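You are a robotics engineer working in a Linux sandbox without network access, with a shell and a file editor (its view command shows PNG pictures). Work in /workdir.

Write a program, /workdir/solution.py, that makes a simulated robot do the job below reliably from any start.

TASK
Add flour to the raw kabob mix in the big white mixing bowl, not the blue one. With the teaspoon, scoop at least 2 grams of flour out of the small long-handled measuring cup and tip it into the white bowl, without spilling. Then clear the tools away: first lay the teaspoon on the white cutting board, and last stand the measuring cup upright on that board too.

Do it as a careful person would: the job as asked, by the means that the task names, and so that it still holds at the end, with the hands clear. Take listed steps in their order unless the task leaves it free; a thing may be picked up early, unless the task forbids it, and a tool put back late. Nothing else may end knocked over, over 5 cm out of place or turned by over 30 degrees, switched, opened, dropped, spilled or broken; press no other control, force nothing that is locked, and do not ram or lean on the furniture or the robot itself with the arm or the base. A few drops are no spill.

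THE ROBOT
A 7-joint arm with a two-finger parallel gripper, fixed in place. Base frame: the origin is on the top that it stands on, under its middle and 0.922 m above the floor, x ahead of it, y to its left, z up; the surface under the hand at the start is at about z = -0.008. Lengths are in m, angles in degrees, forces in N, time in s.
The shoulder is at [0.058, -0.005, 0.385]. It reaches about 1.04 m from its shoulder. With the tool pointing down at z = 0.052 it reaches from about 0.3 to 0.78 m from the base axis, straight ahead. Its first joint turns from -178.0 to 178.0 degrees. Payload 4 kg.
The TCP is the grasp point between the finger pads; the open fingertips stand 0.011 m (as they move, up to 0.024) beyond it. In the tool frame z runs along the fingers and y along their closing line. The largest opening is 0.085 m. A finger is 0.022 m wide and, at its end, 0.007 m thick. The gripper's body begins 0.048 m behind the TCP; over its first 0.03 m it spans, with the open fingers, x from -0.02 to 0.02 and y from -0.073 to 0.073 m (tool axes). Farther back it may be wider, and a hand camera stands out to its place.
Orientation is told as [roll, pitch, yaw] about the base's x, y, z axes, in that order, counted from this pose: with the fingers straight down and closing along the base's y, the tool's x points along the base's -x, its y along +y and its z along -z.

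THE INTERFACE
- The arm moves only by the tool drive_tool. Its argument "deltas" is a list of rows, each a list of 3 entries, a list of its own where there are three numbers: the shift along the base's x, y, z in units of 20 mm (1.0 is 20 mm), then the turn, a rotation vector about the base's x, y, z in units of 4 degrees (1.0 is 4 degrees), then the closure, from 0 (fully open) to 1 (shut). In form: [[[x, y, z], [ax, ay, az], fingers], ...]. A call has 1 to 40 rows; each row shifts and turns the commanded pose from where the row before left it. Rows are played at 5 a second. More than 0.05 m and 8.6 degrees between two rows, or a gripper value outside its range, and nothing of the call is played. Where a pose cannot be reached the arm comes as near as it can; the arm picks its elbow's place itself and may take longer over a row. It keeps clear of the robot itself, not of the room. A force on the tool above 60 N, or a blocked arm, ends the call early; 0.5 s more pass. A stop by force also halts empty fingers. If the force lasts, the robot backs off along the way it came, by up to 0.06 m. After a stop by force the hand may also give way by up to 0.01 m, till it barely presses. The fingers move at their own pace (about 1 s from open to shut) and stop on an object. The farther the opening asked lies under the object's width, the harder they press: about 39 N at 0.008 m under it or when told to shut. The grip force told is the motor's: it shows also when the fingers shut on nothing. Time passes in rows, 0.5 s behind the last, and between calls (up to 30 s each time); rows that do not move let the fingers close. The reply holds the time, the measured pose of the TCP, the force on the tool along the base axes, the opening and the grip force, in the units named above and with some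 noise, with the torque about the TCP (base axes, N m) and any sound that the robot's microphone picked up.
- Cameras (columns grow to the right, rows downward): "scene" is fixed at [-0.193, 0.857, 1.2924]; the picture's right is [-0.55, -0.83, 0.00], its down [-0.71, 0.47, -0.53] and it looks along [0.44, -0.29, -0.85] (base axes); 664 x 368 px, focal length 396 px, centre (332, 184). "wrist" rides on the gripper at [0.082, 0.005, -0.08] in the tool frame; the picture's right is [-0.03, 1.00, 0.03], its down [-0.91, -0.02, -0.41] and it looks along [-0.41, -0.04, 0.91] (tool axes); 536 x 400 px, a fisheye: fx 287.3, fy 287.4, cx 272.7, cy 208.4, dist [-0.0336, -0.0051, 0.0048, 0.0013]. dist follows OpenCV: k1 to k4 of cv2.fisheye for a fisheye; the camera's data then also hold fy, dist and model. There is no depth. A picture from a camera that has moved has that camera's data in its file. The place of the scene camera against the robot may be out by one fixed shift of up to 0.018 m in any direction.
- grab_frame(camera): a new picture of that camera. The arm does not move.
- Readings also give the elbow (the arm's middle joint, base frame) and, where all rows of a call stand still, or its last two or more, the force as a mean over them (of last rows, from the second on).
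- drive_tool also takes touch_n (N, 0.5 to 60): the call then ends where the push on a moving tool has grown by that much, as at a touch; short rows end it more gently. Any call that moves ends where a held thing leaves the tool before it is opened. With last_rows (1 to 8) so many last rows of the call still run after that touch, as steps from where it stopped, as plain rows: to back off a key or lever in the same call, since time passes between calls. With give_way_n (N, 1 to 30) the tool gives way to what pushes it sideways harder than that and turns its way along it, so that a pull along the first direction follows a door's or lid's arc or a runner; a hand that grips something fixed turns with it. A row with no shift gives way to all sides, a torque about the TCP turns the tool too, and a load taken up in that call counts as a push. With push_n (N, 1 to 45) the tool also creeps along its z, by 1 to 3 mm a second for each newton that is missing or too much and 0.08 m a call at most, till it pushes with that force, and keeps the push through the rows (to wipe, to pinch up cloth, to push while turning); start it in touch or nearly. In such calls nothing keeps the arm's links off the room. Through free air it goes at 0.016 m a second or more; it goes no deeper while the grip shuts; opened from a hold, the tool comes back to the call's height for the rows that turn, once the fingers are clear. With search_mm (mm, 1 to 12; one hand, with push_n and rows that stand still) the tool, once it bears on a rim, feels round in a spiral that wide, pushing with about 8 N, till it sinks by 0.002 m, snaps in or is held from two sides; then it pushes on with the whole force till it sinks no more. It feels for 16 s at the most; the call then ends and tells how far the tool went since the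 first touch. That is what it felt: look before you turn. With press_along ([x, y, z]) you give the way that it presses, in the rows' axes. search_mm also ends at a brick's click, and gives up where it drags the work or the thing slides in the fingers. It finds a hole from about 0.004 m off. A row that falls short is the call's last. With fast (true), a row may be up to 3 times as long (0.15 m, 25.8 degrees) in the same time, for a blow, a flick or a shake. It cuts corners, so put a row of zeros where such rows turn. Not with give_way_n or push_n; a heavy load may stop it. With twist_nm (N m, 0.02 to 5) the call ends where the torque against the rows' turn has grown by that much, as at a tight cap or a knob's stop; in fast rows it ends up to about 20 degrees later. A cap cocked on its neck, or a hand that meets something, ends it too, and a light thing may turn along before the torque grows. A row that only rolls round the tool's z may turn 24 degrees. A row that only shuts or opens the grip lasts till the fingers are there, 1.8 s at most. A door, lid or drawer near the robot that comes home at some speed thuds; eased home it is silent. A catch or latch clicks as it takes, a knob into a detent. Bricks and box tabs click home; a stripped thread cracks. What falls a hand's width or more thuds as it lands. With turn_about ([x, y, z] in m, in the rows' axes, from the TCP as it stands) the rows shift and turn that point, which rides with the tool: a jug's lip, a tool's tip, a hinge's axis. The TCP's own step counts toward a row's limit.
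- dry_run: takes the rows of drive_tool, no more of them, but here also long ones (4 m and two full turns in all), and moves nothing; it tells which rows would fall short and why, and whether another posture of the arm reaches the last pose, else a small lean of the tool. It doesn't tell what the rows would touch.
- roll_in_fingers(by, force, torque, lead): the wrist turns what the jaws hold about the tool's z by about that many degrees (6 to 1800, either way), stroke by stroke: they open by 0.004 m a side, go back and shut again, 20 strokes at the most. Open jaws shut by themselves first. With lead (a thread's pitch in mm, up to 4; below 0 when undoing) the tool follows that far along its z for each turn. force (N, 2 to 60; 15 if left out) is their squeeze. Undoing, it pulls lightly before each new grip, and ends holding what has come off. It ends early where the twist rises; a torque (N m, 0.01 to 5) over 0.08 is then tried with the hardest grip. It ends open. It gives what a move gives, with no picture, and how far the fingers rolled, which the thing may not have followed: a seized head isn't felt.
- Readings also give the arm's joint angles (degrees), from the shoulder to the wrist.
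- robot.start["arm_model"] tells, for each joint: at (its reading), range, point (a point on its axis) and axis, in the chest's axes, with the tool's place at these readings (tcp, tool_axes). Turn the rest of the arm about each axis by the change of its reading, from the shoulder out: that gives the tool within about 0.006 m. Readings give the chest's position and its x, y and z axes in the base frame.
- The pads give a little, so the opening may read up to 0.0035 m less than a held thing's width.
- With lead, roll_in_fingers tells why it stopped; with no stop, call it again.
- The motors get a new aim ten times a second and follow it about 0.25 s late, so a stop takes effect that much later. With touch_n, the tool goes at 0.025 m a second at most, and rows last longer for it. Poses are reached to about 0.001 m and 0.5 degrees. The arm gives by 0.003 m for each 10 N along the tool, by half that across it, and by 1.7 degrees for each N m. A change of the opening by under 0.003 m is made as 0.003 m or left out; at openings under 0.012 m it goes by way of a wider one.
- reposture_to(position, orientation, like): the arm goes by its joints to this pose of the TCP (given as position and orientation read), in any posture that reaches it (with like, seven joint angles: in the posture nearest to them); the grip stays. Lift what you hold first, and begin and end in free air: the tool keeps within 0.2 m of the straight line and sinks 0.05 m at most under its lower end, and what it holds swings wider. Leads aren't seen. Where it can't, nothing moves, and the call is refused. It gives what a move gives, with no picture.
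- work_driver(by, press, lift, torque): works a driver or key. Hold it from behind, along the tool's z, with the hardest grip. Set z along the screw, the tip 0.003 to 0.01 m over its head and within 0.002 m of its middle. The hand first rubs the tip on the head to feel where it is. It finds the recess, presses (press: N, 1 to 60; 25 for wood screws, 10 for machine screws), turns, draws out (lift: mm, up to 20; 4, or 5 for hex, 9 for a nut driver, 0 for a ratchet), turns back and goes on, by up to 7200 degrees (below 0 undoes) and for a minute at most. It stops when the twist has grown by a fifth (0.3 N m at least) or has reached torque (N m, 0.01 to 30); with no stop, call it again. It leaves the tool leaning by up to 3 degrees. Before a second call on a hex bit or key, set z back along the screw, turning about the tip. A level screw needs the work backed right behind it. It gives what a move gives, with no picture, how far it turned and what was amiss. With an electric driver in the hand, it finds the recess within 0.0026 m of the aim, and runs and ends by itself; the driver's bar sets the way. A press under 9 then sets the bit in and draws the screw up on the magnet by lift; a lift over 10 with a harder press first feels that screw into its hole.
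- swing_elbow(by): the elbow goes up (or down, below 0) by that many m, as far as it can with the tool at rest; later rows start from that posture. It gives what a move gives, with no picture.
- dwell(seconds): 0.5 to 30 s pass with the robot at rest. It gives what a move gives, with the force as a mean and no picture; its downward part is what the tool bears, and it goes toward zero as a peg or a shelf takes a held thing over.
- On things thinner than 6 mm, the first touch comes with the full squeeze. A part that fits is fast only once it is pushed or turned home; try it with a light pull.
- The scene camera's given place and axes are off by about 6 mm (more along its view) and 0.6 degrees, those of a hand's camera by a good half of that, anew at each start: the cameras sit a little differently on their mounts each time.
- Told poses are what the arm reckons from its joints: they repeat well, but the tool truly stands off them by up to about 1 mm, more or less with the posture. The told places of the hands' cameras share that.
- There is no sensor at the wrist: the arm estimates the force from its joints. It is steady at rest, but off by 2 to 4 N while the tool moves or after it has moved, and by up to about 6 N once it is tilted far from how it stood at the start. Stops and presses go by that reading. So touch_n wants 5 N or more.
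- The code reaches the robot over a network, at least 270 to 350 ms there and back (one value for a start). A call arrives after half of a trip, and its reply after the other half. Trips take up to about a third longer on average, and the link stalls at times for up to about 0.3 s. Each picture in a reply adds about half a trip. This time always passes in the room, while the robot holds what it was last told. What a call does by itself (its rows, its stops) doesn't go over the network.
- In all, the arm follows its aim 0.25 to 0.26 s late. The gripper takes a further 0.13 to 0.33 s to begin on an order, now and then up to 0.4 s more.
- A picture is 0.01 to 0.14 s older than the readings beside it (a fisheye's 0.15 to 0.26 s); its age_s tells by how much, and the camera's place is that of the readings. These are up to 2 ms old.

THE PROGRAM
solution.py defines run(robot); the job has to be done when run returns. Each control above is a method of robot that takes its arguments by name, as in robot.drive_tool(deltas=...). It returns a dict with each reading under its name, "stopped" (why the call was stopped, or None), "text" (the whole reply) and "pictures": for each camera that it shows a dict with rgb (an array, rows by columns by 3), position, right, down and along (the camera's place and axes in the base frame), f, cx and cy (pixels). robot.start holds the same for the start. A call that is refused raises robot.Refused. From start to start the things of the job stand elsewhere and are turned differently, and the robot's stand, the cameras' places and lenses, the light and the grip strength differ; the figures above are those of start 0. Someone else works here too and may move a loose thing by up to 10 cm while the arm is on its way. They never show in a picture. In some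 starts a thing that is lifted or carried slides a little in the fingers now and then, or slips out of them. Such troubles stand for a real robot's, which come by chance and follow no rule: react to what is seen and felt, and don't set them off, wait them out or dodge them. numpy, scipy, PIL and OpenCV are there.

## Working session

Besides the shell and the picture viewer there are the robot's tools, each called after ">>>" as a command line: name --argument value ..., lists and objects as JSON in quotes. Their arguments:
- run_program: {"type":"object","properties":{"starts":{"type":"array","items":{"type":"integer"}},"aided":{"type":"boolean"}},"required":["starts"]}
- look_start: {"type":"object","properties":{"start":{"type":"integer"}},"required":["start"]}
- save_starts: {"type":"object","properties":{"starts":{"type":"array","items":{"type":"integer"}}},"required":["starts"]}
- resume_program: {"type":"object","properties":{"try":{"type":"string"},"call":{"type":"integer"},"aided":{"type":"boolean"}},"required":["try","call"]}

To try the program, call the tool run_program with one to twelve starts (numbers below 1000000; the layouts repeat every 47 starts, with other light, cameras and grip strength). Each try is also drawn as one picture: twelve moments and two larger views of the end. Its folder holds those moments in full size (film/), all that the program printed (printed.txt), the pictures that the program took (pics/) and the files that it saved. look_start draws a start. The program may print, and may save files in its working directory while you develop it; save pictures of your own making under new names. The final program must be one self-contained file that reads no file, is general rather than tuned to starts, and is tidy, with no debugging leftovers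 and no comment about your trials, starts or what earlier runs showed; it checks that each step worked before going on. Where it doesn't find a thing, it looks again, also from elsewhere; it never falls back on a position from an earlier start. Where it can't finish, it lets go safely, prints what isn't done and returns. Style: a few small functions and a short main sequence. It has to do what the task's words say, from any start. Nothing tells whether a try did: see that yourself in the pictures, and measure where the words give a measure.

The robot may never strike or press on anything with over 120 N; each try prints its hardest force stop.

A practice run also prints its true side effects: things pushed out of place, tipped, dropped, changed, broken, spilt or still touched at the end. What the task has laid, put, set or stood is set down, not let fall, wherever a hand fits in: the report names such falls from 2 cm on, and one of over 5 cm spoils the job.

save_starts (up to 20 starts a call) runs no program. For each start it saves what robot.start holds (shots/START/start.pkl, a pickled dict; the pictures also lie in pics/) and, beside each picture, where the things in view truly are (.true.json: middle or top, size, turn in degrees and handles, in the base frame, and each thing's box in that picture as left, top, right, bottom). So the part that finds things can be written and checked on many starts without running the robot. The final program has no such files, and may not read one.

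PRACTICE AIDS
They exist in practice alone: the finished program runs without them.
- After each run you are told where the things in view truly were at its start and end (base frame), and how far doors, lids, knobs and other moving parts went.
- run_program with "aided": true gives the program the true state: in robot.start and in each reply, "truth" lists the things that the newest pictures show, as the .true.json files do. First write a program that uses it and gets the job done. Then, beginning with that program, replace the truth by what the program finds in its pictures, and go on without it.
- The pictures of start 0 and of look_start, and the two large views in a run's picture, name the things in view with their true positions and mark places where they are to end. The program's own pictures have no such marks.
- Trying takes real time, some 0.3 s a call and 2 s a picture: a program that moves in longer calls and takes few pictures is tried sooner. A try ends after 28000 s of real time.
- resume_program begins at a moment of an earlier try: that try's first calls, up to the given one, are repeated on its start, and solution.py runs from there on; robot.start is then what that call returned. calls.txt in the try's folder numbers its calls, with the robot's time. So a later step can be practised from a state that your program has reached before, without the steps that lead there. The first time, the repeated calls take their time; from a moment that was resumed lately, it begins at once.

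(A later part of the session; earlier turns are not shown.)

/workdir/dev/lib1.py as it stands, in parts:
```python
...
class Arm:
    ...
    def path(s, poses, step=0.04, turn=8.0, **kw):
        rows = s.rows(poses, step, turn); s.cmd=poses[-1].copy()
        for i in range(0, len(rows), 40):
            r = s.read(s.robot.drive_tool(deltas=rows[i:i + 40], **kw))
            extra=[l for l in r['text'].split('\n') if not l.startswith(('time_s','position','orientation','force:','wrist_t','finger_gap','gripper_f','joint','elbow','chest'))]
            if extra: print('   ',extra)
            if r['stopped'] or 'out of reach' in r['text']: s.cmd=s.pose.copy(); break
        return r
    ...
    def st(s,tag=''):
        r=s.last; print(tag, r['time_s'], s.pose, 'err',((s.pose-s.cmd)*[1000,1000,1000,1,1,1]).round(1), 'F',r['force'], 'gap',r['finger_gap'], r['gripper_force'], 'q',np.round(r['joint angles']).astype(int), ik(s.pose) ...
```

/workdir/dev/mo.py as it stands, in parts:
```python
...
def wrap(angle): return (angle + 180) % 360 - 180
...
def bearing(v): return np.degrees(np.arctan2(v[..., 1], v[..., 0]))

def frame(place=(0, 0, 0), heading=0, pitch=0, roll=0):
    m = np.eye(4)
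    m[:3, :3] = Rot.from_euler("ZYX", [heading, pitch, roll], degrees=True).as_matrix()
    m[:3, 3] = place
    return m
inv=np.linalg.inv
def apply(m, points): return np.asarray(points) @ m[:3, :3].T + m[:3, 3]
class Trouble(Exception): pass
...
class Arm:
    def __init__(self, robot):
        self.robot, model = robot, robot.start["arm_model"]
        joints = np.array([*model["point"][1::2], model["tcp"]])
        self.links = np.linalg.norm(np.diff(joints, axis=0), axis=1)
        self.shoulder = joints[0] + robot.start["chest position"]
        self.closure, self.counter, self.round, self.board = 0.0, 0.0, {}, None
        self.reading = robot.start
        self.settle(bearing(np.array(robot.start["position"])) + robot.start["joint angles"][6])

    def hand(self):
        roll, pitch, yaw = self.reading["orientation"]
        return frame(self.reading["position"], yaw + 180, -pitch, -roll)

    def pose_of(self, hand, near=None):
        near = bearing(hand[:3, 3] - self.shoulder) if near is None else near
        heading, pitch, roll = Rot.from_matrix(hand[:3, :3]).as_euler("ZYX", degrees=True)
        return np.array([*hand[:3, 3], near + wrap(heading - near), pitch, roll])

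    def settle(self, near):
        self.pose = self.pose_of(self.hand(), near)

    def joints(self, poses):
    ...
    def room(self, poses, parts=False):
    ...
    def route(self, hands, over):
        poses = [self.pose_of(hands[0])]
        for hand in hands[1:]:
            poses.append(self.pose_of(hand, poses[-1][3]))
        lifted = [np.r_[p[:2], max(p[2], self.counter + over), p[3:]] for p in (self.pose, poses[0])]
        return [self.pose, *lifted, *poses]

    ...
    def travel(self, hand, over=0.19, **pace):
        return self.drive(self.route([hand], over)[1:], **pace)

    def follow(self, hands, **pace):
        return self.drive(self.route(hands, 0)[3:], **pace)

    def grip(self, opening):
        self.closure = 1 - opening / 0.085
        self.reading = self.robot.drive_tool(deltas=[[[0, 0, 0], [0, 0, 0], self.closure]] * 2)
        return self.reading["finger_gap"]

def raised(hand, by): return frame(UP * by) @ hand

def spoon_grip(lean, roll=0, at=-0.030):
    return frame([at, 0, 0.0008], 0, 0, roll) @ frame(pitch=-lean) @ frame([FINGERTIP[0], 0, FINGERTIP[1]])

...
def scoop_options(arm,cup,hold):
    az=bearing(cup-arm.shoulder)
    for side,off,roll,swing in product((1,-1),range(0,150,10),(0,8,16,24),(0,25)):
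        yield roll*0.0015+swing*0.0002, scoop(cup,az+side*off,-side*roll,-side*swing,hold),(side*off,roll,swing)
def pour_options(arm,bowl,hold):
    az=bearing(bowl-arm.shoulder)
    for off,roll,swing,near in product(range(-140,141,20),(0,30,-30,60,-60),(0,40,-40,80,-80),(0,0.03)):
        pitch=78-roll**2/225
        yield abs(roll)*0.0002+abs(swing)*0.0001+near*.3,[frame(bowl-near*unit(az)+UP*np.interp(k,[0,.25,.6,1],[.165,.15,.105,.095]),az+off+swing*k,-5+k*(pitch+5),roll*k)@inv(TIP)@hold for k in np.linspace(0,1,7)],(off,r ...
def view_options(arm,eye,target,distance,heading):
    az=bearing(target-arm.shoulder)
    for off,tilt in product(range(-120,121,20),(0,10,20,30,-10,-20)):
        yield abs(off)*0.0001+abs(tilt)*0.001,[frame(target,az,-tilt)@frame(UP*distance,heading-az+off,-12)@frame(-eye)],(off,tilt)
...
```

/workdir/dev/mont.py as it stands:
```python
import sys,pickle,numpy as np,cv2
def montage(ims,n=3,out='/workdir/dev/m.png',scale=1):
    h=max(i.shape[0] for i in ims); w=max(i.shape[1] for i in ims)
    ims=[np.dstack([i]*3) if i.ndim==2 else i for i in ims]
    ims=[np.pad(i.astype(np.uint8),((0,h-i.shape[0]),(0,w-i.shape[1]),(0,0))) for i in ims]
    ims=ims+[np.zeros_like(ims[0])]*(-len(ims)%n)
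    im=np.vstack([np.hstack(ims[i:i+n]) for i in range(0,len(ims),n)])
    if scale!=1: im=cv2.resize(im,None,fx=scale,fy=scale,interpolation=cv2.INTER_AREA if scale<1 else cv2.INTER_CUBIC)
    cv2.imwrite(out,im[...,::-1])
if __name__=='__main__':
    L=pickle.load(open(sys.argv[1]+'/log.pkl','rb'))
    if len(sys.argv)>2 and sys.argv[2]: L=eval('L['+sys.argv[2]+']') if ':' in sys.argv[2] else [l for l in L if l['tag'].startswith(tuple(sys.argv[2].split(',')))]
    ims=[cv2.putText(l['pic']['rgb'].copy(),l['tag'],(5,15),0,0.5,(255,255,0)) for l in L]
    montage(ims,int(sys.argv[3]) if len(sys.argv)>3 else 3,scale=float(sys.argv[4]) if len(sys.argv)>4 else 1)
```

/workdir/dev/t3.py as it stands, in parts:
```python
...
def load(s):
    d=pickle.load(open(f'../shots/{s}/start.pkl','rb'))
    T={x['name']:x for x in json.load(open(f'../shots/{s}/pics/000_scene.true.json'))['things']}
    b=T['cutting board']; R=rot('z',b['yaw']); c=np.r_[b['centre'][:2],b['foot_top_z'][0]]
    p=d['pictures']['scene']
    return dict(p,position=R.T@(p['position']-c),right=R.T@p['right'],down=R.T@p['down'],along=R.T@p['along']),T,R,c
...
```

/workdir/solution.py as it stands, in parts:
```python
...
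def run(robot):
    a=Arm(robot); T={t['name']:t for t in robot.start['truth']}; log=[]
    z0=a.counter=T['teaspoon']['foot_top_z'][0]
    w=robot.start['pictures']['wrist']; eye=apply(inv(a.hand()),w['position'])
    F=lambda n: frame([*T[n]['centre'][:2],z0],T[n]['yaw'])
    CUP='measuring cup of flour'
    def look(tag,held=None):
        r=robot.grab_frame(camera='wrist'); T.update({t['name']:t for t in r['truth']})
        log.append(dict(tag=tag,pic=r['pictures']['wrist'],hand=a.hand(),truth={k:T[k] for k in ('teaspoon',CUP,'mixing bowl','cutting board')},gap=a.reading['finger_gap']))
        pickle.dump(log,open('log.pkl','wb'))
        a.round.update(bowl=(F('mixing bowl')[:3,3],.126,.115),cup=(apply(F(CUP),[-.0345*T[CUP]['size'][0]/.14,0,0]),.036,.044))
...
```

>>> run_program --starts '[2,13,27,33]' --aided true

```text
start 2: the program ran to its end; ended at 192 s after 109 calls; force stops 0; side effects: none; picture: runs/008_start2/film.png
truly, at the start (base frame, m): teaspoon middle [0.59, 0.416, -0.001], turned 37.0 degrees; measuring cup of flour middle [0.645, 0.229, 0.015], turned 41.0 degrees; mixing bowl middle [0.862, 0.058, 0.051], turned 74.0 degrees; cutting board middle [0.352, 0.677, -0.002], turned -50.0 degrees; piece of green pepper middle [0.348, 0.62, 0.013], turned -53.0 degrees; piece of green pepper middle [0.386, 0.577, 0.015], turned -112.0 degrees; short zucchini piece middle [0.31, 0.672, 0.016], turned -178.0 degrees; bamboo skewer middle [0.416, 0.501, 0.006], turned 41.0 degrees; piece of green pepper middle [0.359, 0.66, 0.017], turned -86.0 degrees; bamboo skewer middle [0.419, 0.493, 0.006], turned 41.0 degrees; bamboo skewer middle [0.421, 0.486, 0.006], turned 40.0 degrees; bamboo skewer middle [0.43,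 0.484, 0.006], turned 39.0 degrees; bamboo skewer middle [0.433, 0.476, 0.006], turned 38.0 degrees; piece of green pepper middle [0.425, 0.593, 0.016], turned -115.0 degrees; piece of green pepper middle [0.355, 0.697, 0.023], turned -98.0 degrees; piece of green pepper middle [0.305, 0.718, 0.012], turned -57.0 degrees
truly, at the end (base frame, m): teaspoon middle [0.313, 0.581, 0.051], turned -66.0 degrees; measuring cup of flour middle [0.347, 0.511, 0.027], turned -50.0 degrees; mixing bowl middle [0.862, 0.058, 0.051], turned 74.0 degrees; cutting board middle [0.352, 0.677, -0.002], turned -50.0 degrees; piece of green pepper middle [0.386, 0.577, 0.015], turned -112.0 degrees; piece of green pepper middle [0.348, 0.62, 0.013], turned -53.0 degrees; bamboo skewer middle [0.416, 0.501, 0.006], turned 41.0 degrees; bamboo skewer middle [0.419, 0.493, 0.006], turned 41.0 degrees; piece of green pepper middle [0.425, 0.593, 0.016], turned -115.0 degrees; bamboo skewer middle [0.421, 0.486, 0.006], turned 40.0 degrees; piece of green pepper middle [0.359, 0.66, 0.017], turned -86.0 degrees; bamboo skewer middle [0.43, 0.484, 0.006], turned 39.0 degrees; piece of green pepper middle [0.403, 0.636, 0.012], turned -75.0 degrees; tomato wedge middle [0.445, 0.577, 0.018], turned 110.0 degrees; bamboo skewer middle [0.433, 0.476, 0.006], turned 38.0 degrees; short zucchini piece middle [0.31, 0.672, 0.016], turned -178.0 degrees
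  19. 260.  86. 195. 420.]
pre 48.2 [ 36  57  -4 102 -17 -11  18] 0.0496
shut 55.8 [ 35  62  -5 100 -16 -15  17] 0.0081 [ 17.7   0.9 -34. ] 19
up 58.2 [ 36  55  -3 102 -17  -9  17] 0.0081 [ 18.    0.9 -34.1] 19
  chose (0, 0) room [276. 185. 270. 141. 154. 204. 120. 176. 299.]
cup2 61.8 [ 25  40   4 104 -13  25  26] 0.0081
  chose (20, 0, 0) room [ 62.  88.  74. 120.  59. 105.  35.  47. 236.]
over 65.5 [27 65 12 48 -2 90 22] 0.0081 [ 17.4   0.5 -33.8] 59
STOP stopped in row 31: the held thing left the tool; the commanded pose is now the measured one []
full 75.2 [ -9  57 -24 117  -3 -15  44] 0.0 [ 28.7  24.9 -40.7] 25
  chose (0, -60, 40, 0) room [ 54. 239. 150.  95. 162.  48. 182.  58.  29.]
carry 82.0 [  4  50   0  92 -22   1  22] 0.0 [-208.   165.7    1.3] 25
tipped 91.4 [31 71 32 49 21 53 57] 0.0 [182.1 246.9 108.7] 25
empty 98.2 [  4  50   0  92 -24   1  24] 0.0 [-207.4  165.9    1.8] 25
  chose (0, 0) room [228. 233. 248. 128. 154. 218. 120. 144. 328.]
cup2 101.8 [ 48  46  28  95 -26  34  -4] 0.0
  chose (-20, 0, 0) room [ 54.  96.  68. 120.  59.  80.  35.  57. 196.]
over 105.4 [ 20  66   7  45 -13  93 -14] 0.0 [  49.8   -6.5 -110.4] 26
full 115.4 [ 47  56  17 123 -18 -28 -22] 0.0 [ 15.3  -7.8 -42.6] 26
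  chose (0, -60, 40, 0) room [ 54. 239. 150.  95. 162.  48. 182.  58.  29.]
carry 122.7 [ 4 49  0 92  6  1 -6] 0.0 [-208.2  165.5    1.2] 26
tipped 132.1 [24 69 11 49 44 58 48] 0.0 [183.7 246.4 107.6] 26
empty 138.9 [ 3 49 -1 93  6  1 -5] 0.0 [-206.7  167.7    0.7] 26
  chose (0, 0) room [137. 324. 174.  78. 194. 655. 506. 174. 785.]
board 144.8 [ 97  51  33  74 -17  56 -63] 0.0
  chose (-0.08, 180) room [141. 320. 229.  87.  32. 537. 399. 145. 663.]
laid 156.1 [ 42  67 -41  75  12  34  64] 0.0241
  chose (0, 0) room [263. 198. 289. 155.  94. 155.  57. 187. 267.]
cup3 164.1 [ 24  48   6 102 -13  19  12] 0.0853
  chose (0, 0, 0) room [131. 329. 206.  41.  35.  89. 120. 238.]
precup 167.5 [23 60  4 71 -5 50 22] 0.0853
cupdown 171.0 [22 65  4 70 -5 45 22] 0.0853 [ 36.5  -1.3 -17.1] 0
cupshut 173.4 [22 65  4 70 -5 45 22] 0.0725 [ 36.6  -0.2 -18.1] 0
cupup 176.0 [22 59  4 71 -4 50 22] 0.0725 [ 36.1   0.3 -19. ] 0
cupover 182.0 [ 78  61  30  72 -32  54 -93] 0.0725 [ 35.3   0.2 -18.6] 0
STOP stopped in row 7: the force on the tool changed by as much as was asked; the commanded pose now lies on the row's line, as far along as the tool got []
cupset 186.8 [ 78  65  28  72 -33  50 -92] 0.0725 [ 35.4  -0.2 -18.2] 0
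end 191.2 [ 79  56  31  72 -30  59 -94] 0.0853

start 13: the program ran to its end; ended at 166 s after 98 calls; force stops 0; side effects: teaspoon tipped; teaspoon on the floor; teaspoon was dropped, not set down; picture: runs/008_start13/film.png
truly, at the start (base frame, m): teaspoon middle [0.366, 0.297, 0.005], turned 48.0 degrees; measuring cup of flour middle [0.406, 0.181, 0.02], turned -131.0 degrees; mixing bowl middle [0.637, 0.084, 0.055], turned 124.0 degrees; cutting board middle [0.313, 0.738, 0.004], turned -47.0 degrees; piece of green pepper middle [0.314, 0.683, 0.018], turned -48.0 degrees; piece of green pepper middle [0.353, 0.644, 0.021], turned -108.0 degrees; short zucchini piece middle [0.274, 0.731, 0.021], turned -174.0 degrees; bamboo skewer middle [0.388, 0.573, 0.011], turned 45.0 degrees; bamboo skewer middle [0.391, 0.566, 0.011], turned 44.0 degrees; bamboo skewer middle [0.394, 0.559, 0.011], turned 43.0 degrees; bamboo skewer middle [0.402, 0.558, 0.011], turned 42.0 degrees; piece of green pepper middle [0.325, 0.719, 0.024], turned -79.0 degrees; bamboo skewer middle [0.405, 0.551, 0.011], turned 41.0 degrees; piece of green pepper middle [0.389, 0.661, 0.021], turned -111.0 degrees; piece of green pepper middle [0.315, 0.754, 0.029], turned -93.0 degrees; piece of green pepper middle [0.263, 0.774, 0.017], turned -56.0 degrees
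truly, at the end (base frame, m): teaspoon middle [-0.032, 0.284, -0.908], turned -174.0 degrees; measuring cup of flour middle [0.322, 0.576, 0.031], turned -44.0 degrees; mixing bowl middle [0.637, 0.084, 0.055], turned 124.0 degrees; cutting board middle [0.313, 0.738, 0.004], turned -47.0 degrees; piece of green pepper middle [0.353, 0.644, 0.021], turned -108.0 degrees; piece of green pepper middle [0.314, 0.683, 0.018], turned -48.0 degrees; bamboo skewer middle [0.388, 0.573, 0.011], turned 45.0 degrees; bamboo skewer middle [0.391, 0.566, 0.011], turned 44.0 degrees; piece of green pepper middle [0.389, 0.661, 0.021], turned -111.0 degrees; bamboo skewer middle [0.394, 0.559, 0.011], turned 43.0 degrees; piece of green pepper middle [0.325, 0.719, 0.024], turned -79.0 degrees; bamboo skewer middle [0.402, 0.558, 0.011], turned 42.0 degrees; tomato wedge middle [0.408, 0.646, 0.022], turned 113.0 degrees; piece of green pepper middle [0.365, 0.7, 0.017], turned -72.0 degrees; bamboo skewer middle [0.405, 0.551, 0.011], turned 41.0 degrees; short zucchini piece middle [0.274, 0.731, 0.021], turned -174.0 degrees
e tool got []
shut 39.8 [ 27  59 -19 138 -16 -40  29] 0.0023 [-44.4  -5.6 -11.8] 13
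up 42.0 [ 28  48 -19 139 -20 -31  30] 0.0021 [-43.7  -5.3 -11.2] 30
  chose (20, 0) room [421.  40. 301. 112. 156. 136. 117. 347. 316.]
STOP stopped in row 5: the held thing left the tool; the commanded pose is now the measured one []
cup2 44.6 [ 22  28 -16 136 -18  -3  37] 0.0
  chose (50, 0, 0) room [224.  57. 143.  72.  61.  32.  31. 209. 176.]
over 48.8 [48 48 13 94 13 64 35] 0.0 [ 600.9  468.2 -888.9] 176
full 59.0 [-28  57 -35 128  18  -1  70] 0.0 [-411.3  464.1 -893.6] 176
  chose (40, 0, 40, 0) room [ 65. 152.  60.  92. 154.  40. 194.  67.  43.]
carry 65.5 [-40  46 -39 109   4  17  59] 0.0 [-692.2  627.2 -852.7] 176
tipped 72.8 [29 70 -1 49 45 95 48] 0.0 [ 997.1  678.7 -501.2] 176
empty 77.8 [-39  46 -38 110   2  17  60] 0.0 [-694.6  632.  -848.5] 176
  chose (20, 0) room [421.  41. 301. 111. 156. 136. 117. 348. 315.]
cup2 81.2 [ 10  29 -19 132   5  11  38] 0.0
  chose (50, 0, 0) room [224.  57. 143.  72.  61.  32.  31. 209. 176.]
over 85.0 [39 47 -1 93 22 67 26] 0.0 [ 599.7  467.2 -890.4] 176
full 95.2 [-28  57 -34 128  35  -1  53] 0.0 [-409.6  466.4 -893.8] 176
  chose (40, 0, 40, 0) room [ 65. 152.  60.  92. 154.  40. 194.  67.  43.]
carry 101.6 [-43  49 -45 109  22  18  42] 0.0 [-695.9  629.8 -849.4] 176
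tipped 109.1 [ 25  71 -13  48  54  99  45] 0.0 [ 998.7  676.1 -501.8] 176
empty 114.2 [-43  48 -44 110  20  18  44] 0.0 [-695.5  633.9 -846.7] 176
  chose (0, 0) room [161. 300. 206. 124. 196. 490. 397. 174. 735.]
board 120.3 [ 85  46  11  79  -3  45 -28] 0.0
  chose (-0.08, 180) room [ 85. 376. 211.  92.  32. 486. 415. 145. 704.]
laid 131.1 [ 58  68 -30  57   8  47  60] 0.0239
  chose (20, 0) room [430.  31. 322. 127.  96.  86.  58. 342. 296.]
cup3 139.0 [ 15  39  -9 133  -5  -2  33] 0.0848
  chose (180, 0, 0) room [ 90. 151. 182.  91.  35.  47. 140. 303.]
precup 141.8 [ 33  45   5 111  -8  25  27] 0.0848
cupdown 145.2 [ 32  52   3 111  -9  18  28] 0.0848 [-37.3  -1.6 -17.4] 0
cupshut 147.9 [ 32  52   3 111  -9  18  28] 0.0705 [-37.6  -1.4 -17.9] 0
cupup 150.5 [ 33  44   5 111  -8  26  26] 0.0705 [-37.4  -0.5 -18.6] 0
cupover 156.2 [ 64  65 -12  58  13  58  57] 0.0705 [-36.8  -3.2 -18.2] 3
STOP stopped in row 7: the force on the tool changed by as much as was asked; the commanded pose now lies on the row's line, as far along as the tool got []
cupset 160.5 [ 64  69 -12  57  13  55  57] 0.0705 [-37.6  -3.4 -18.3] 3
end 165.1 [ 63  60 -13  58  13  64  58] 0.0848

start 27: the program ran to its end; ended at 155 s after 103 calls; force stops 0; side effects: pressed on dish door with the arm or base; picture: runs/008_start27/film.png
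truly, at the start (base frame, m): teaspoon middle [0.294, 0.398, 0.002], turned 147.0 degrees; measuring cup of flour middle [0.13, 0.268, 0.017], turned 157.0 degrees; mixing bowl middle [0.357, 0.028, 0.051], turned 12.0 degrees; cutting board middle [0.252, 0.727, 0.001], turned -84.0 degrees; piece of red onion middle [0.34, 0.545, 0.014], turned 16.0 degrees; bamboo skewer middle [0.213, 0.525, 0.009], turned 4.0 degrees; piece of red onion middle [0.4, 0.554, 0.014], turned -4.0 degrees; bamboo skewer middle [0.215, 0.532, 0.009], turned 5.0 degrees; bamboo skewer middle [0.209, 0.538, 0.009], turned 6.0 degrees; bamboo skewer middle [0.211, 0.546, 0.009], turned 7.0 degrees; tomato wedge middle [0.328, 0.597, 0.02], turned -116.0 degrees; bamboo skewer middle [0.213, 0.553, 0.009], turned 8.0 degrees; tomato wedge middle [0.273, 0.598, 0.02], turned 76.0 degrees; tomato wedge middle [0.366, 0.597, 0.02], turned -109.0 degrees; piece of green pepper middle [0.266, 0.621, 0.019], turned -148.0 degrees; piece of green pepper middle [0.313, 0.647, 0.022], turned -117.0 degrees
truly, at the end (base frame, m): teaspoon middle [0.294, 0.398, 0.002], turned 147.0 degrees; measuring cup of flour middle [0.145, 0.658, 0.028], turned 101.0 degrees; mixing bowl middle [0.357, 0.028, 0.051], turned 12.0 degrees; cutting board middle [0.252, 0.727, 0.001], turned -84.0 degrees; piece of green pepper middle [0.228, 0.629, 0.018], turned -145.0 degrees; piece of green pepper middle [0.219, 0.683, 0.015], turned -84.0 degrees; bamboo skewer middle [0.213, 0.553, 0.009], turned 8.0 degrees; bamboo skewer middle [0.211, 0.546, 0.009], turned 7.0 degrees; bamboo skewer middle [0.209, 0.538, 0.009], turned 6.0 degrees; piece of green pepper middle [0.266, 0.621, 0.019], turned -148.0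 degrees; bamboo skewer middle [0.215, 0.532, 0.009], turned 5.0 degrees; bamboo skewer middle [0.213, 0.525, 0.009], turned 4.0 degrees; piece of green pepper middle [0.248, 0.709, 0.019], turned -118.0 degrees; tomato wedge middle [0.273, 0.598, 0.02], turned 76.0 degrees; piece of green pepper middle [0.271, 0.666, 0.015], turned -109.0 degrees; short zucchini piece middle [0.217, 0.744, 0.019], turned 149.0 degrees
red one []
up 88.8 [ 15  54 -47 122  66  15  28] 0.0 [-61.1 -34.  -99.8] 0
  chose (32, 0) room [229. 232. 210.  45.  19. 129. 119. 121. 324.]
STOP stopped in row 3: the arm was blocked (upper arm on something outside); the commanded pose is now the measured one []
pre 94.2 [ 16  52 -46 122  59  14  34] 0.0504
STOP stopped in row 2: the arm was blocked (upper arm on something outside); the commanded pose is now the measured one []
STOP stopped in row 5: the arm was blocked (upper arm on something outside); the commanded pose is now the measured one []
shut 102.5 [ 16  54 -47 120  60  16  37] 0.0 [-66.7 -22.4 -97.8] 0
STOP stopped in row 2: the arm was blocked (upper arm on something outside); the commanded pose is now the measured one []
up 105.0 [ 18  52 -46 122  60  14  36] 0.0 [-78.1 -24.6 -99.3] 0
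  chose (0, -10) room [430.  31. 253.  62. 159. 109. 117.  80. 268.]
cup2 108.2 [  6  44 -60 133  45  40  43] 0.0
  chose (90, 0, 0) room [340.   6. 215.  21.  59.  23.  35.  37. 200.]
over 112.2 [ 53  38 -44 135  67  53   8] 0.0 [  39.7 -181.4 -159.7] 0
STOP stopped in row 24: the arm was blocked (upper arm on something outside); the commanded pose is now the measured one []
full 121.2 [ 17  52 -38 133  70  20  46] 0.0 [ -25.6 -180.2  -68. ] 0
  dry (-60, -60, 80, 0) would fall short: row 4, 5, 6, 7, 8, 9, 10, 11, 12, 13 (row 4: joint 4 at its end (1 is at the shoulder); short by 0.019 m and 28.0 degrees; another posture of the arm reaches the last pose)
  dry (-80, -60, 80, 0.03) would fall short: row 4, 5, 6, 7, 8, 9, 10, 11, 12 (row 4: joint 4 at its end (1 is at the shoulder); short by 0.019 m and 34.0 degrees; another posture of the arm reaches the last pose)
no way
  chose (100, 0) room [406.  55. 282.  33.  98.  75.  60.  48. 287.]
cup3 128.1 [ 12  53 -50 129  59  32  64] 0.0853
  chose (20, 10, 180) room [139.  30. 233.  38.  35. 109. 117. 308.]
precup 130.8 [ 28  51 -44 134  71  25  47] 0.0853
cupdown 134.2 [ 35  57 -32 134  93  18  28] 0.0853 [ 27.9 -11.5 -23.3] 0
cupshut 137.0 [ 35  57 -32 134  93  18  28] 0.0672 [ 28.  -11.3 -23.4] 0
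cupup 139.5 [ 28  50 -43 134  68  25  49] 0.0672 [ 27.6 -11.  -23.5] 0
cupover 144.7 [ 61  64 -36  74  38  45  13] 0.0672 [ 28.  -12.8 -22.4] 0
STOP stopped in row 7: the force on the tool changed by as much as was asked; the commanded pose now lies on the row's line, as far along as the tool got []
cupset 149.6 [ 62  68 -34  74  39  41  12] 0.0659 [ 27.5  -8.4 -23.7] 0
end 154.0 [ 61  59 -38  72  35  51  14] 0.0853

start 33: the program ran to its end; ended at 129 s after 87 calls; force stops 0; side effects: teaspoon tipped; teaspoon was dropped, not set down; picture: runs/008_start33/film.png
truly, at the start (base frame, m): teaspoon middle [0.467, 0.517, 0.003], turned 48.0 degrees; measuring cup of flour middle [0.615, 0.577, 0.018], turned 59.0 degrees; mixing bowl middle [0.761, 0.344, 0.053], turned -167.0 degrees; cutting board middle [0.244, 0.801, 0.001], turned -39.0 degrees; pastry brush middle [0.473, 0.006, 0.001], turned 109.0 degrees; pillar candle middle [0.782, -0.051, 0.373], turned 2.0 degrees; potted orchid middle [0.874, 0.083, 0.505], turned -57.0 degrees; bowl of cilantro chutney middle [0.507, -0.189, 0.025], turned -39.0 degrees
truly, at the end (base frame, m): measuring cup of flour middle [0.222, 0.681, 0.029], turned 137.0 degrees; mixing bowl middle [0.761, 0.344, 0.053], turned -167.0 degrees; cutting board middle [0.244, 0.801, 0.001], turned -39.0 degrees; piece of green pepper middle [0.293, 0.714, 0.018], turned -100.0 degrees; piece of green pepper middle [0.25, 0.746, 0.016], turned -41.0 degrees; bamboo skewer middle [0.335, 0.649, 0.009], turned 53.0 degrees; bamboo skewer middle [0.338, 0.642, 0.009], turned 52.0 degrees; bamboo skewer middle [0.342, 0.636, 0.009], turned 51.0 degrees; piece of green pepper middle [0.328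, 0.738, 0.019], turned -102.0 degrees; bamboo skewer middle [0.351, 0.636, 0.009], turned 51.0 degrees; bamboo skewer middle [0.354, 0.629, 0.009], turned 50.0 degrees; piece of green pepper middle [0.254, 0.786, 0.02], turned -74.0 degrees; tomato wedge middle [0.349, 0.727, 0.02], turned 121.0 degrees; piece of green pepper middle [0.3, 0.773, 0.016], turned -63.0 degrees; short zucchini piece middle [0.206, 0.786, 0.02], turned -166.0 degrees; piece of green pepper middle [0.275, 0.796, 0.016], turned -14.0 degrees
5
tipped 82.8 [  5  60 -19  75 -55  27 -46] 0.0076 [ 14.6   0.6 -33.5] 79
empty 88.4 [ 60  72  41  44  -2  62 -80] 0.0076 [ 13.5   0.  -35.1] 5
  chose (60, 0) room [ 23. 438. 142. 132. 154. 133. 110.  66. 370.]
cup2 92.5 [ 52  70   9  34  -5  66 -21] 0.0076
  dry (-80, 16, 25) would fall short: row 2, 3, 4 (row 2: joint 4 at its end (1 is at the shoulder); short by 0.003 m and 10.0 degrees; another posture of the arm reaches the last pose)
  dry (-90, 16, 25) would fall short: row 2, 3, 4 (row 2: joint 4 at its end (1 is at the shoulder); short by 0.002 m and 6.0 degrees; another posture of the arm reaches the last pose)
  dry (-60, 24, 0) would fall short: row 2, 3 (row 2: joint 4 at its end (1 is at the shoulder); short by 0.001 m and 6.0 degrees; another posture of the arm reaches the last pose)
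  dry (-70, 24, 25) would fall short: row 2, 3 (row 2: joint 4 at its end (1 is at the shoulder); short by 0.002 m and 6.0 degrees; another posture of the arm reaches the last pose)
  dry (-80, 24, 25) would fall short: row 2, 3, 4 (row 2: joint 4 at its end (1 is at the shoulder); short by 0.001 m and 4.0 degrees; another posture of the arm reaches the last pose)
  dry (-90, 24, 25) would fall short: row 2, 3, 4 (row 2: joint 4 at its end (1 is at the shoulder); short by 0.002 m and 4.0 degrees; another posture of the arm reaches the last pose)
  dry (-60, 24, 25) would fall short: row 2, 3 (row 2: joint 4 at its end (1 is at the shoulder); short by 0.001 m and 6.0 degrees; another posture of the arm reaches the last pose)
  dry (-70, 16, 0) would fall short: row 2, 3, 4 (row 2: joint 4 at its end (1 is at the shoulder); short by 0.002 m and 8.0 degrees; another posture of the arm reaches the last pose)
no way
  chose (0, 0) room [ 88. 373. 206. 154.  94.  73.  56. 129. 338.]
cup3 101.0 [46 64  3 60 -4 45  3] 0.0851
  chose (0, 20, 180) room [ 60. 387. 186.  80.  34.  62. 110. 332.]
precup 104.0 [42 69 -4 51 -3 41 18] 0.0851
cupdown 107.4 [42 74 -4 50 -3 37 19] 0.0851 [ 24.7   0.6 -30.3] 0
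cupshut 110.6 [42 74 -4 50 -3 37 19] 0.0705 [ 25.   -0.3 -31. ] 0
cupup 113.3 [42 69 -4 51 -3 42 18] 0.0705 [ 24.3   0.1 -31.6] 0
cupover 118.6 [ 54  70 -31  56  12  53  70] 0.0705 [ 23.6  -3.  -31.4] 3
STOP stopped in row 7: the force on the tool changed by as much as was asked; the commanded pose now lies on the row's line, as far along as the tool got []
cupset 123.1 [ 54  74 -30  55  12  50  71] 0.0705 [ 24.1  -2.8 -30.6] 3
end 127.8 [ 54  66 -32  55  11  57  69] 0.0851
```

```bash
cd /workdir; for s in 2 13 27 33; do echo == $s; grep -v "room\|dry" runs/008_start$s/printed.txt | head -19 | cut -c1-130; done; python3 - <<'E'
import sys; sys.path.insert(0,'dev')
from mont import *
ims=[]
for s,tags in ((2,('shut','over','full')),(13,('pre','shut','up')),(33,('full','carry','tipped','precup','cupshut','end'))):
    L=pickle.load(open(f'runs/008_start{s}/log.pkl','rb'))
    for t in tags: ims.append(cv2.putText([l for l in L if l['tag']==t][0]['pic']['rgb'].copy(),f'{s} {t}',(5,20),0,0.7,(255,255,0)))
montage(ims,4,scale=0.75)
E
```

```text
== 2
start 0.0 [ 73  34  -3  84   2  61 104] 0.0853
survey 4.2 [ 53  47   5  77 -19  54  84] 0.0853
survey 7.2 [ 37  45  15  83 -28  49  69] 0.0853
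survey 10.2 [ 28  26  11 123 -33  28  84] 0.0853
survey 13.9 [ 34  37  37 108 -41  35  36] 0.0853
survey 17.9 [ 59  60  55  68 -41  63 -33] 0.0853
survey 20.8 [ 81  47  55 101 -40  46 -26] 0.0853
cup 24.1 [ 25  48   8 103 -20  18  18] 0.0853
spoon 27.7 [ 43  54   9  86 -15  30  12] 0.0853
pre 33.3 [ 37  57  -2 100 -16  -9  15] 0.0505
shut 41.0 [ 35  63  -5  98 -17 -13  18] 0.0081 [ 16.4   0.4 -34. ] 1
STOP stopped in row 5: the held thing left the tool; the commanded pose is now the measured one []
up 43.1 [ 37  56  -3 100 -18  -8  18] 0.0 [-18.3  -1.4 -73.9] 18
pre 48.2 [ 36  57  -4 102 -17 -11  18] 0.0496
shut 55.8 [ 35  62  -5 100 -16 -15  17] 0.0081 [ 17.7   0.9 -34. ] 19
up 58.2 [ 36  55  -3 102 -17  -9  17] 0.0081 [ 18.    0.9 -34.1] 19
cup2 61.8 [ 25  40   4 104 -13  25  26] 0.0081
over 65.5 [27 65 12 48 -2 90 22] 0.0081 [ 17.4   0.5 -33.8] 59
STOP stopped in row 31: the held thing left the tool; the commanded pose is now the measured one []
== 13
start 0.0 [ 74  38 -10  81   7  62  95] 0.0853
survey 3.5 [ 55  52  -3  66 -11  59  76] 0.0853
survey 6.4 [ 39  47   8  75 -20  52  61] 0.0853
survey 9.2 [ 32  27   4 117 -23  30  73] 0.0853
survey 12.8 [ 36  35  29 106 -32  34  28] 0.0853
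survey 15.8 [ 60  60  46  61 -33  64 -39] 0.0853
survey 19.3 [ 81  46  48  94 -32  47 -33] 0.0853
cup 23.6 [ 41  39   5 134 -38  -4  11] 0.0853
spoon 27.2 [ 41  39  -4 135 -28  -6  28] 0.0853
pre 31.8 [ 27  51 -20 139 -19 -34  30] 0.0504
STOP stopped in row 5: the force on the tool changed by as much as was asked; the commanded pose now lies on the row's line, as fa
shut 39.8 [ 27  59 -19 138 -16 -40  29] 0.0023 [-44.4  -5.6 -11.8] 13
up 42.0 [ 28  48 -19 139 -20 -31  30] 0.0021 [-43.7  -5.3 -11.2] 30
STOP stopped in row 5: the held thing left the tool; the commanded pose is now the measured one []
cup2 44.6 [ 22  28 -16 136 -18  -3  37] 0.0
over 48.8 [48 48 13 94 13 64 35] 0.0 [ 600.9  468.2 -888.9] 176
full 59.0 [-28  57 -35 128  18  -1  70] 0.0 [-411.3  464.1 -893.6] 176
carry 65.5 [-40  46 -39 109   4  17  59] 0.0 [-692.2  627.2 -852.7] 176
tipped 72.8 [29 70 -1 49 45 95 48] 0.0 [ 997.1  678.7 -501.2] 176
== 27
start 0.0 [ 54  30  -8  84   5  66 116] 0.0853
survey 3.5 [ 71  44   2  83 -14  47  59] 0.0853
survey 6.8 [ 45  24  -1 124 -21  26  74] 0.0853
survey 9.7 [ 52  21 -16 132 -13  26  93] 0.0853
survey 13.3 [ 16  21  -9 137  -3  39 129] 0.0853
survey 18.2 [ 20  19  -2 135 -27  25  96] 0.0853
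STOP stopped in row 1: the arm was blocked (upper arm on something outside); the commanded pose is now the measured one []
survey 23.9 [-21  31 -60 133  38  28  28] 0.0853
STOP stopped in row 12: the arm was blocked (upper arm on something outside); the commanded pose is now the measured one []
cup 31.3 [  5  52 -60 128  57  40  64] 0.0853
spoon 36.4 [ 58  40   0 128  34   0 -32] 0.0853
STOP stopped in row 11: the arm was blocked (upper arm on something outside); the commanded pose is now the measured one []
pre 43.0 [ 12  52 -45 122  64  14   7] 0.0504
STOP stopped in row 2: the arm was blocked (upper arm on something outside); the commanded pose is now the measured one []
STOP stopped in row 4: the arm was blocked (upper arm on something outside); the commanded pose is now the measured one []
shut 52.1 [ 14  52 -44 123  67  12  10] 0.0 [ -31.1  -27.4 -111.5] 0
STOP stopped in row 2: the arm was blocked (upper arm on something outside); the commanded pose is now the measured one []
up 54.9 [ 15  52 -44 124  68  12  10] 0.0 [ -33.7  -36.2 -109. ] 0
STOP stopped in row 3: the arm was blocked (upper arm on something outside); the commanded pose is now the measured one []
== 33
start 0.0 [-17  21 -43  97  16  68 150] 0.0851
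survey 4.6 [ 54  62 -26  49  13  68  62] 0.0851
survey 8.0 [ 35  56 -18  59   7  58  43] 0.0851
survey 11.0 [ 22  35 -22 106   6  33  45] 0.0851
survey 14.4 [28 38  4 95 -5 35  6] 0.0851
survey 17.5 [ 55  62  22  45 -10  68 -52] 0.0851
survey 20.4 [ 72  45  23  85  -8  47 -52] 0.0851
cup 23.8 [45 64  1 60 -2 45  2] 0.0851
spoon 27.2 [51 52  0 89  0 27  1] 0.0851
pre 32.1 [ 56  55   4 103  -2 -10  -5] 0.0503
shut 39.7 [ 55  61   3 102  -2 -15  -5] 0.008 [ 18.2  -0.2 -35.5] 0
up 42.0 [ 56  53   4 104  -2  -8  -4] 0.008 [ 18.4  -0.2 -35.8] 0
cup2 45.5 [50 59  2 59 -2 51  0] 0.008
over 52.2 [ 37  68  -3  42 -28  64 -68] 0.0076 [ 14.9  -0.4 -34.6] 61
full 68.4 [ 80  72  36  69   2  29 -72] 0.0076 [ 14.4   0.5 -34.4] 5
carry 75.1 [ 60  72  42  45  -3  61 -80] 0.0076 [ 14.4  -0.6 -34.5] 5
tipped 82.8 [  5  60 -19  75 -55  27 -46] 0.0076 [ 14.6   0.6 -33.5] 79
empty 88.4 [ 60  72  41  44  -2  62 -80] 0.0076 [ 13.5   0.  -35.1] 5
cup2 92.5 [ 52  70   9  34  -5  66 -21] 0.0076
```

View /workdir/dev/m.png

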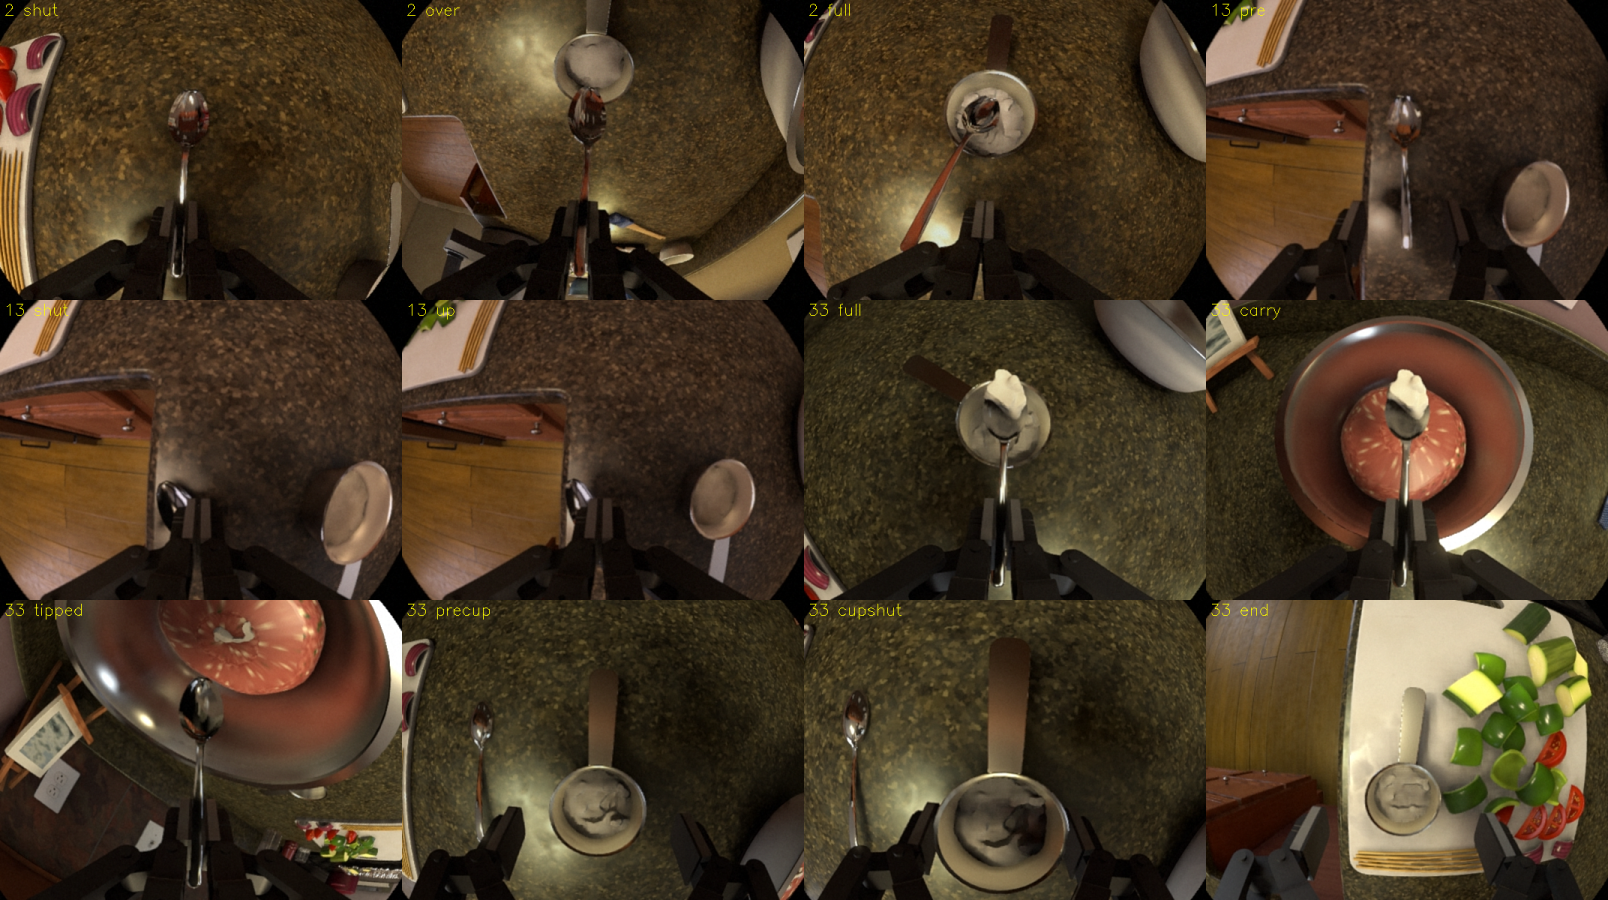

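View /workdir/runs/008_start27/film.png

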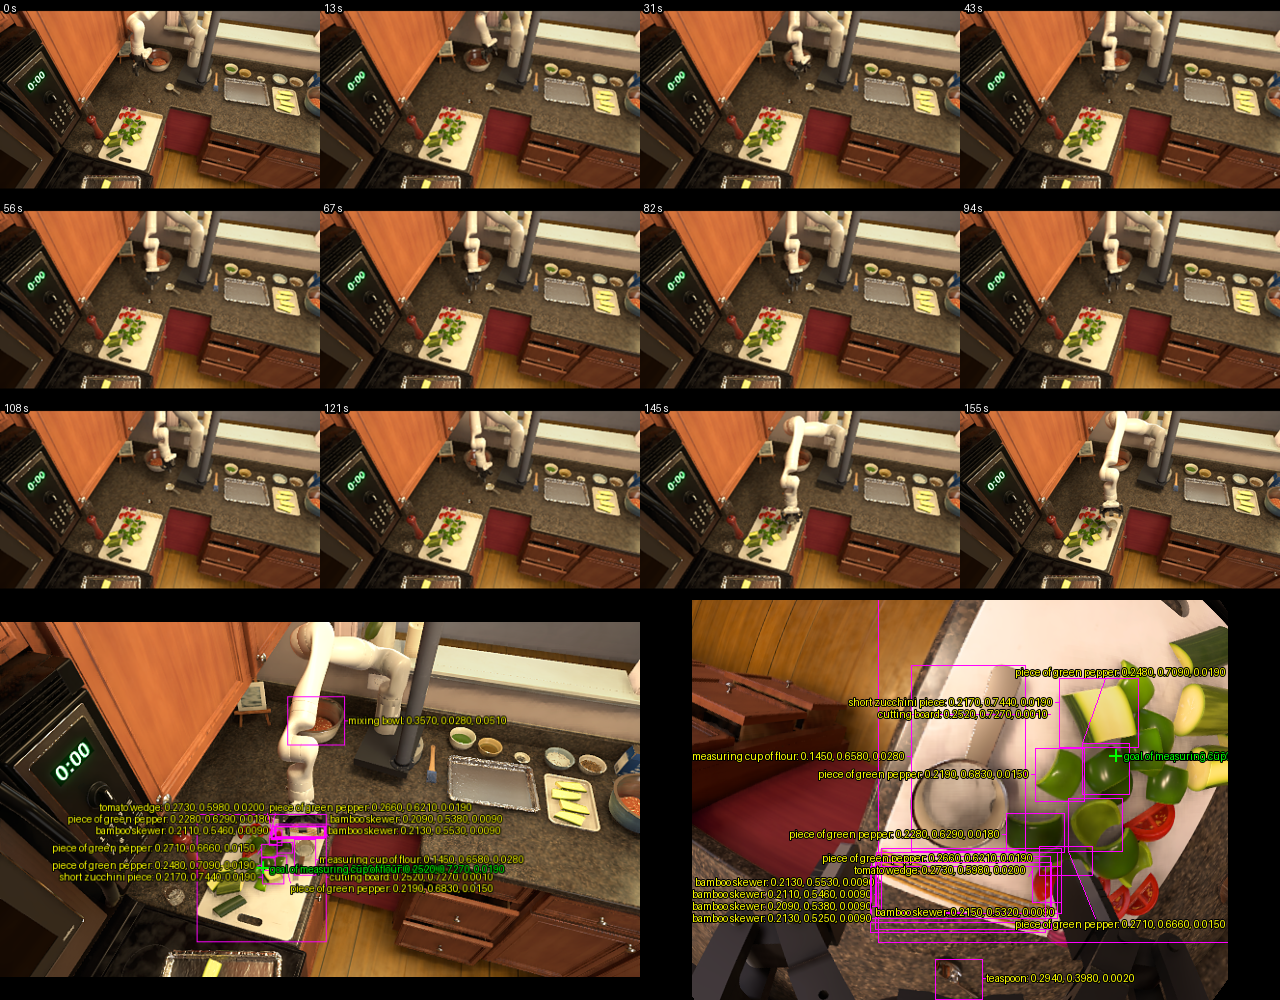

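```bash
cd /workdir
cat > dev/aid2.py <<'E'
import builtins
_f=open('dbg.txt','w')
def print(*a): builtins.print(*a,file=_f,flush=True)
def run(robot):
    a=Arm(robot); T={t['name']:t for t in robot.start['truth']}; log=[]
    z0=a.counter=T['teaspoon']['foot_top_z'][0]
    w=robot.start['pictures']['wrist']; eye=apply(inv(a.hand()),w['position'])
    F=lambda n: frame([*T[n]['centre'][:2],z0],T[n]['yaw'])
    CUP='measuring cup of flour'
    def note(tag,held=None):
        T.update({t['name']:t for t in a.reading['truth']})
        print(tag,a.reading['time_s'],np.round(a.reading['joint angles']).astype(int),a.reading['finger_gap'],*( [(apply(inv(a.hand()),T[held]['centre'])*1000).round(1),T[held]['tilt'],a.reading['gripper_force']] if held else [T['teaspoon']['centre']]))
    def look(tag,held=None):
        r=robot.grab_frame(camera='wrist'); a.reading['truth']=r['truth']; note(tag,held)
        log.append(dict(tag=tag,pic=r['pictures']['wrist'],hand=a.hand(),truth={k:T[k] for k in ('teaspoon',CUP,'mixing bowl','cutting board')},gap=a.reading['finger_gap']))
        pickle.dump(log,open('log.pkl','wb'))
        a.round.update(bowl=(F('mixing bowl')[:3,3],.126,.115),cup=(apply(F(CUP),[-.0345*T[CUP]['size'][0]/.14,0,0]),.036,.044))
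    def pick(opts,**kw):
        r=[(c-min(m,0.025),i,h) for i,(c,h,t) in enumerate(opts) for m in [a.room(np.array(a.route(h,0)[3:]))] if m>0]
        if not r: raise Trouble('no way')
        return min(r)[2]
    def jump(hand):
        p=a.pose_of(hand); q=a.joints(p[None])[0][0]
        if abs(q[4])>90: q[4:]=wrap(q[4]+180),-q[5],wrap(q[6]+180)
        try:
            a.reading=robot.reposture_to(position=list(p[:3]),orientation=[-p[5],-p[4],wrap(p[3]+180)],like=list(q))
            a.settle(p[3]); print('  jump',q.round(),((a.pose-p)*[1e3,1e3,1e3,1,1,1]).round(1),a.reading['stopped']); a.pose=p
        except robot.Refused as e: print('refused',e)
    def view(t,d,h,tag):
        jump(pick(view_options(a,eye,t,d,h))[0]); look(tag)
    a.board=F('cutting board'); look('start')
    try:
        for u,v,off in ((.1,-.08,60),(.36,-.02,40),(.38,-.22,40),(.62,-.18,0),(.5,0,-50),(.38,-.12,-50)):
            t=apply(a.board,[u,v,0]); view(t,0.3,bearing(t-a.shoulder)+off,'survey')
        if T['cutting board']['yaw']<-70:
            for u,v in ((.2,-.2),(.1,-.4)):
                jump(a.board@frame([u,v,.42],190,70)); look('room')
            return
        t=a.round['cup'][0]; view(t,0.25,bearing(t-a.shoulder),'cup')
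        t=F('teaspoon')[:3,3]; view(t,0.25,bearing(t-a.shoulder),'spoon')
        for k in range(3):
            sp=F('teaspoon')
            g=pick([(abs(l-32)*.001+abs(r)*.003,[sp@spoon_grip(l,r,-.02)],(l,r)) for l in (24,28,32,36,40) for r in (0,5,-5)])[0]
            jump(raised(g,.15)); a.grip(0.05); a.follow([raised(g,0.045)]); look('pre')
            if np.abs(F('teaspoon')-sp).max()>0.003: continue
            a.grip(0.024); a.follow([raised(g,0.012)],shift=0.015); a.follow([g],shift=0.003,touch_n=7); look('down')
            if np.abs(F('teaspoon')-sp).max()>0.003: a.follow([raised(g,.15)]); continue
            a.grip(0); look('shut','teaspoon')
            a.follow([raised(g,0.06)],shift=0.015); look('up','teaspoon')
            if a.reading['finger_gap']<0.002: continue
            hold=inv(sp)@g; cup=a.round['cup'][0]
            s=pick(scoop_options(a,cup,hold)); a.follow([raised(g,.2)]); note('high','teaspoon'); jump(raised(s[0],.05)); a.follow(s[:1]); look('over','teaspoon')
            a.follow(s[1:2],shift=.01); note('in','teaspoon')
            if a.reading['finger_gap']<0.002: break
            a.follow(s[2:],shift=.004,turn=2.5); look('full','teaspoon')
            s=pick(pour_options(a,a.round['bowl'][0],hold)); a.travel(s[0],shift=.015,turn=4,over=.17); look('carry','teaspoon')
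            a.follow(s[1:],shift=.012,turn=5); look('tipped','teaspoon'); a.follow(s[::-1]); look('empty','teaspoon')
            break
    except Trouble as e: print(e)
E
cat dev/mo.py dev/aid2.py > solution.py
```

```text
(no output)
```

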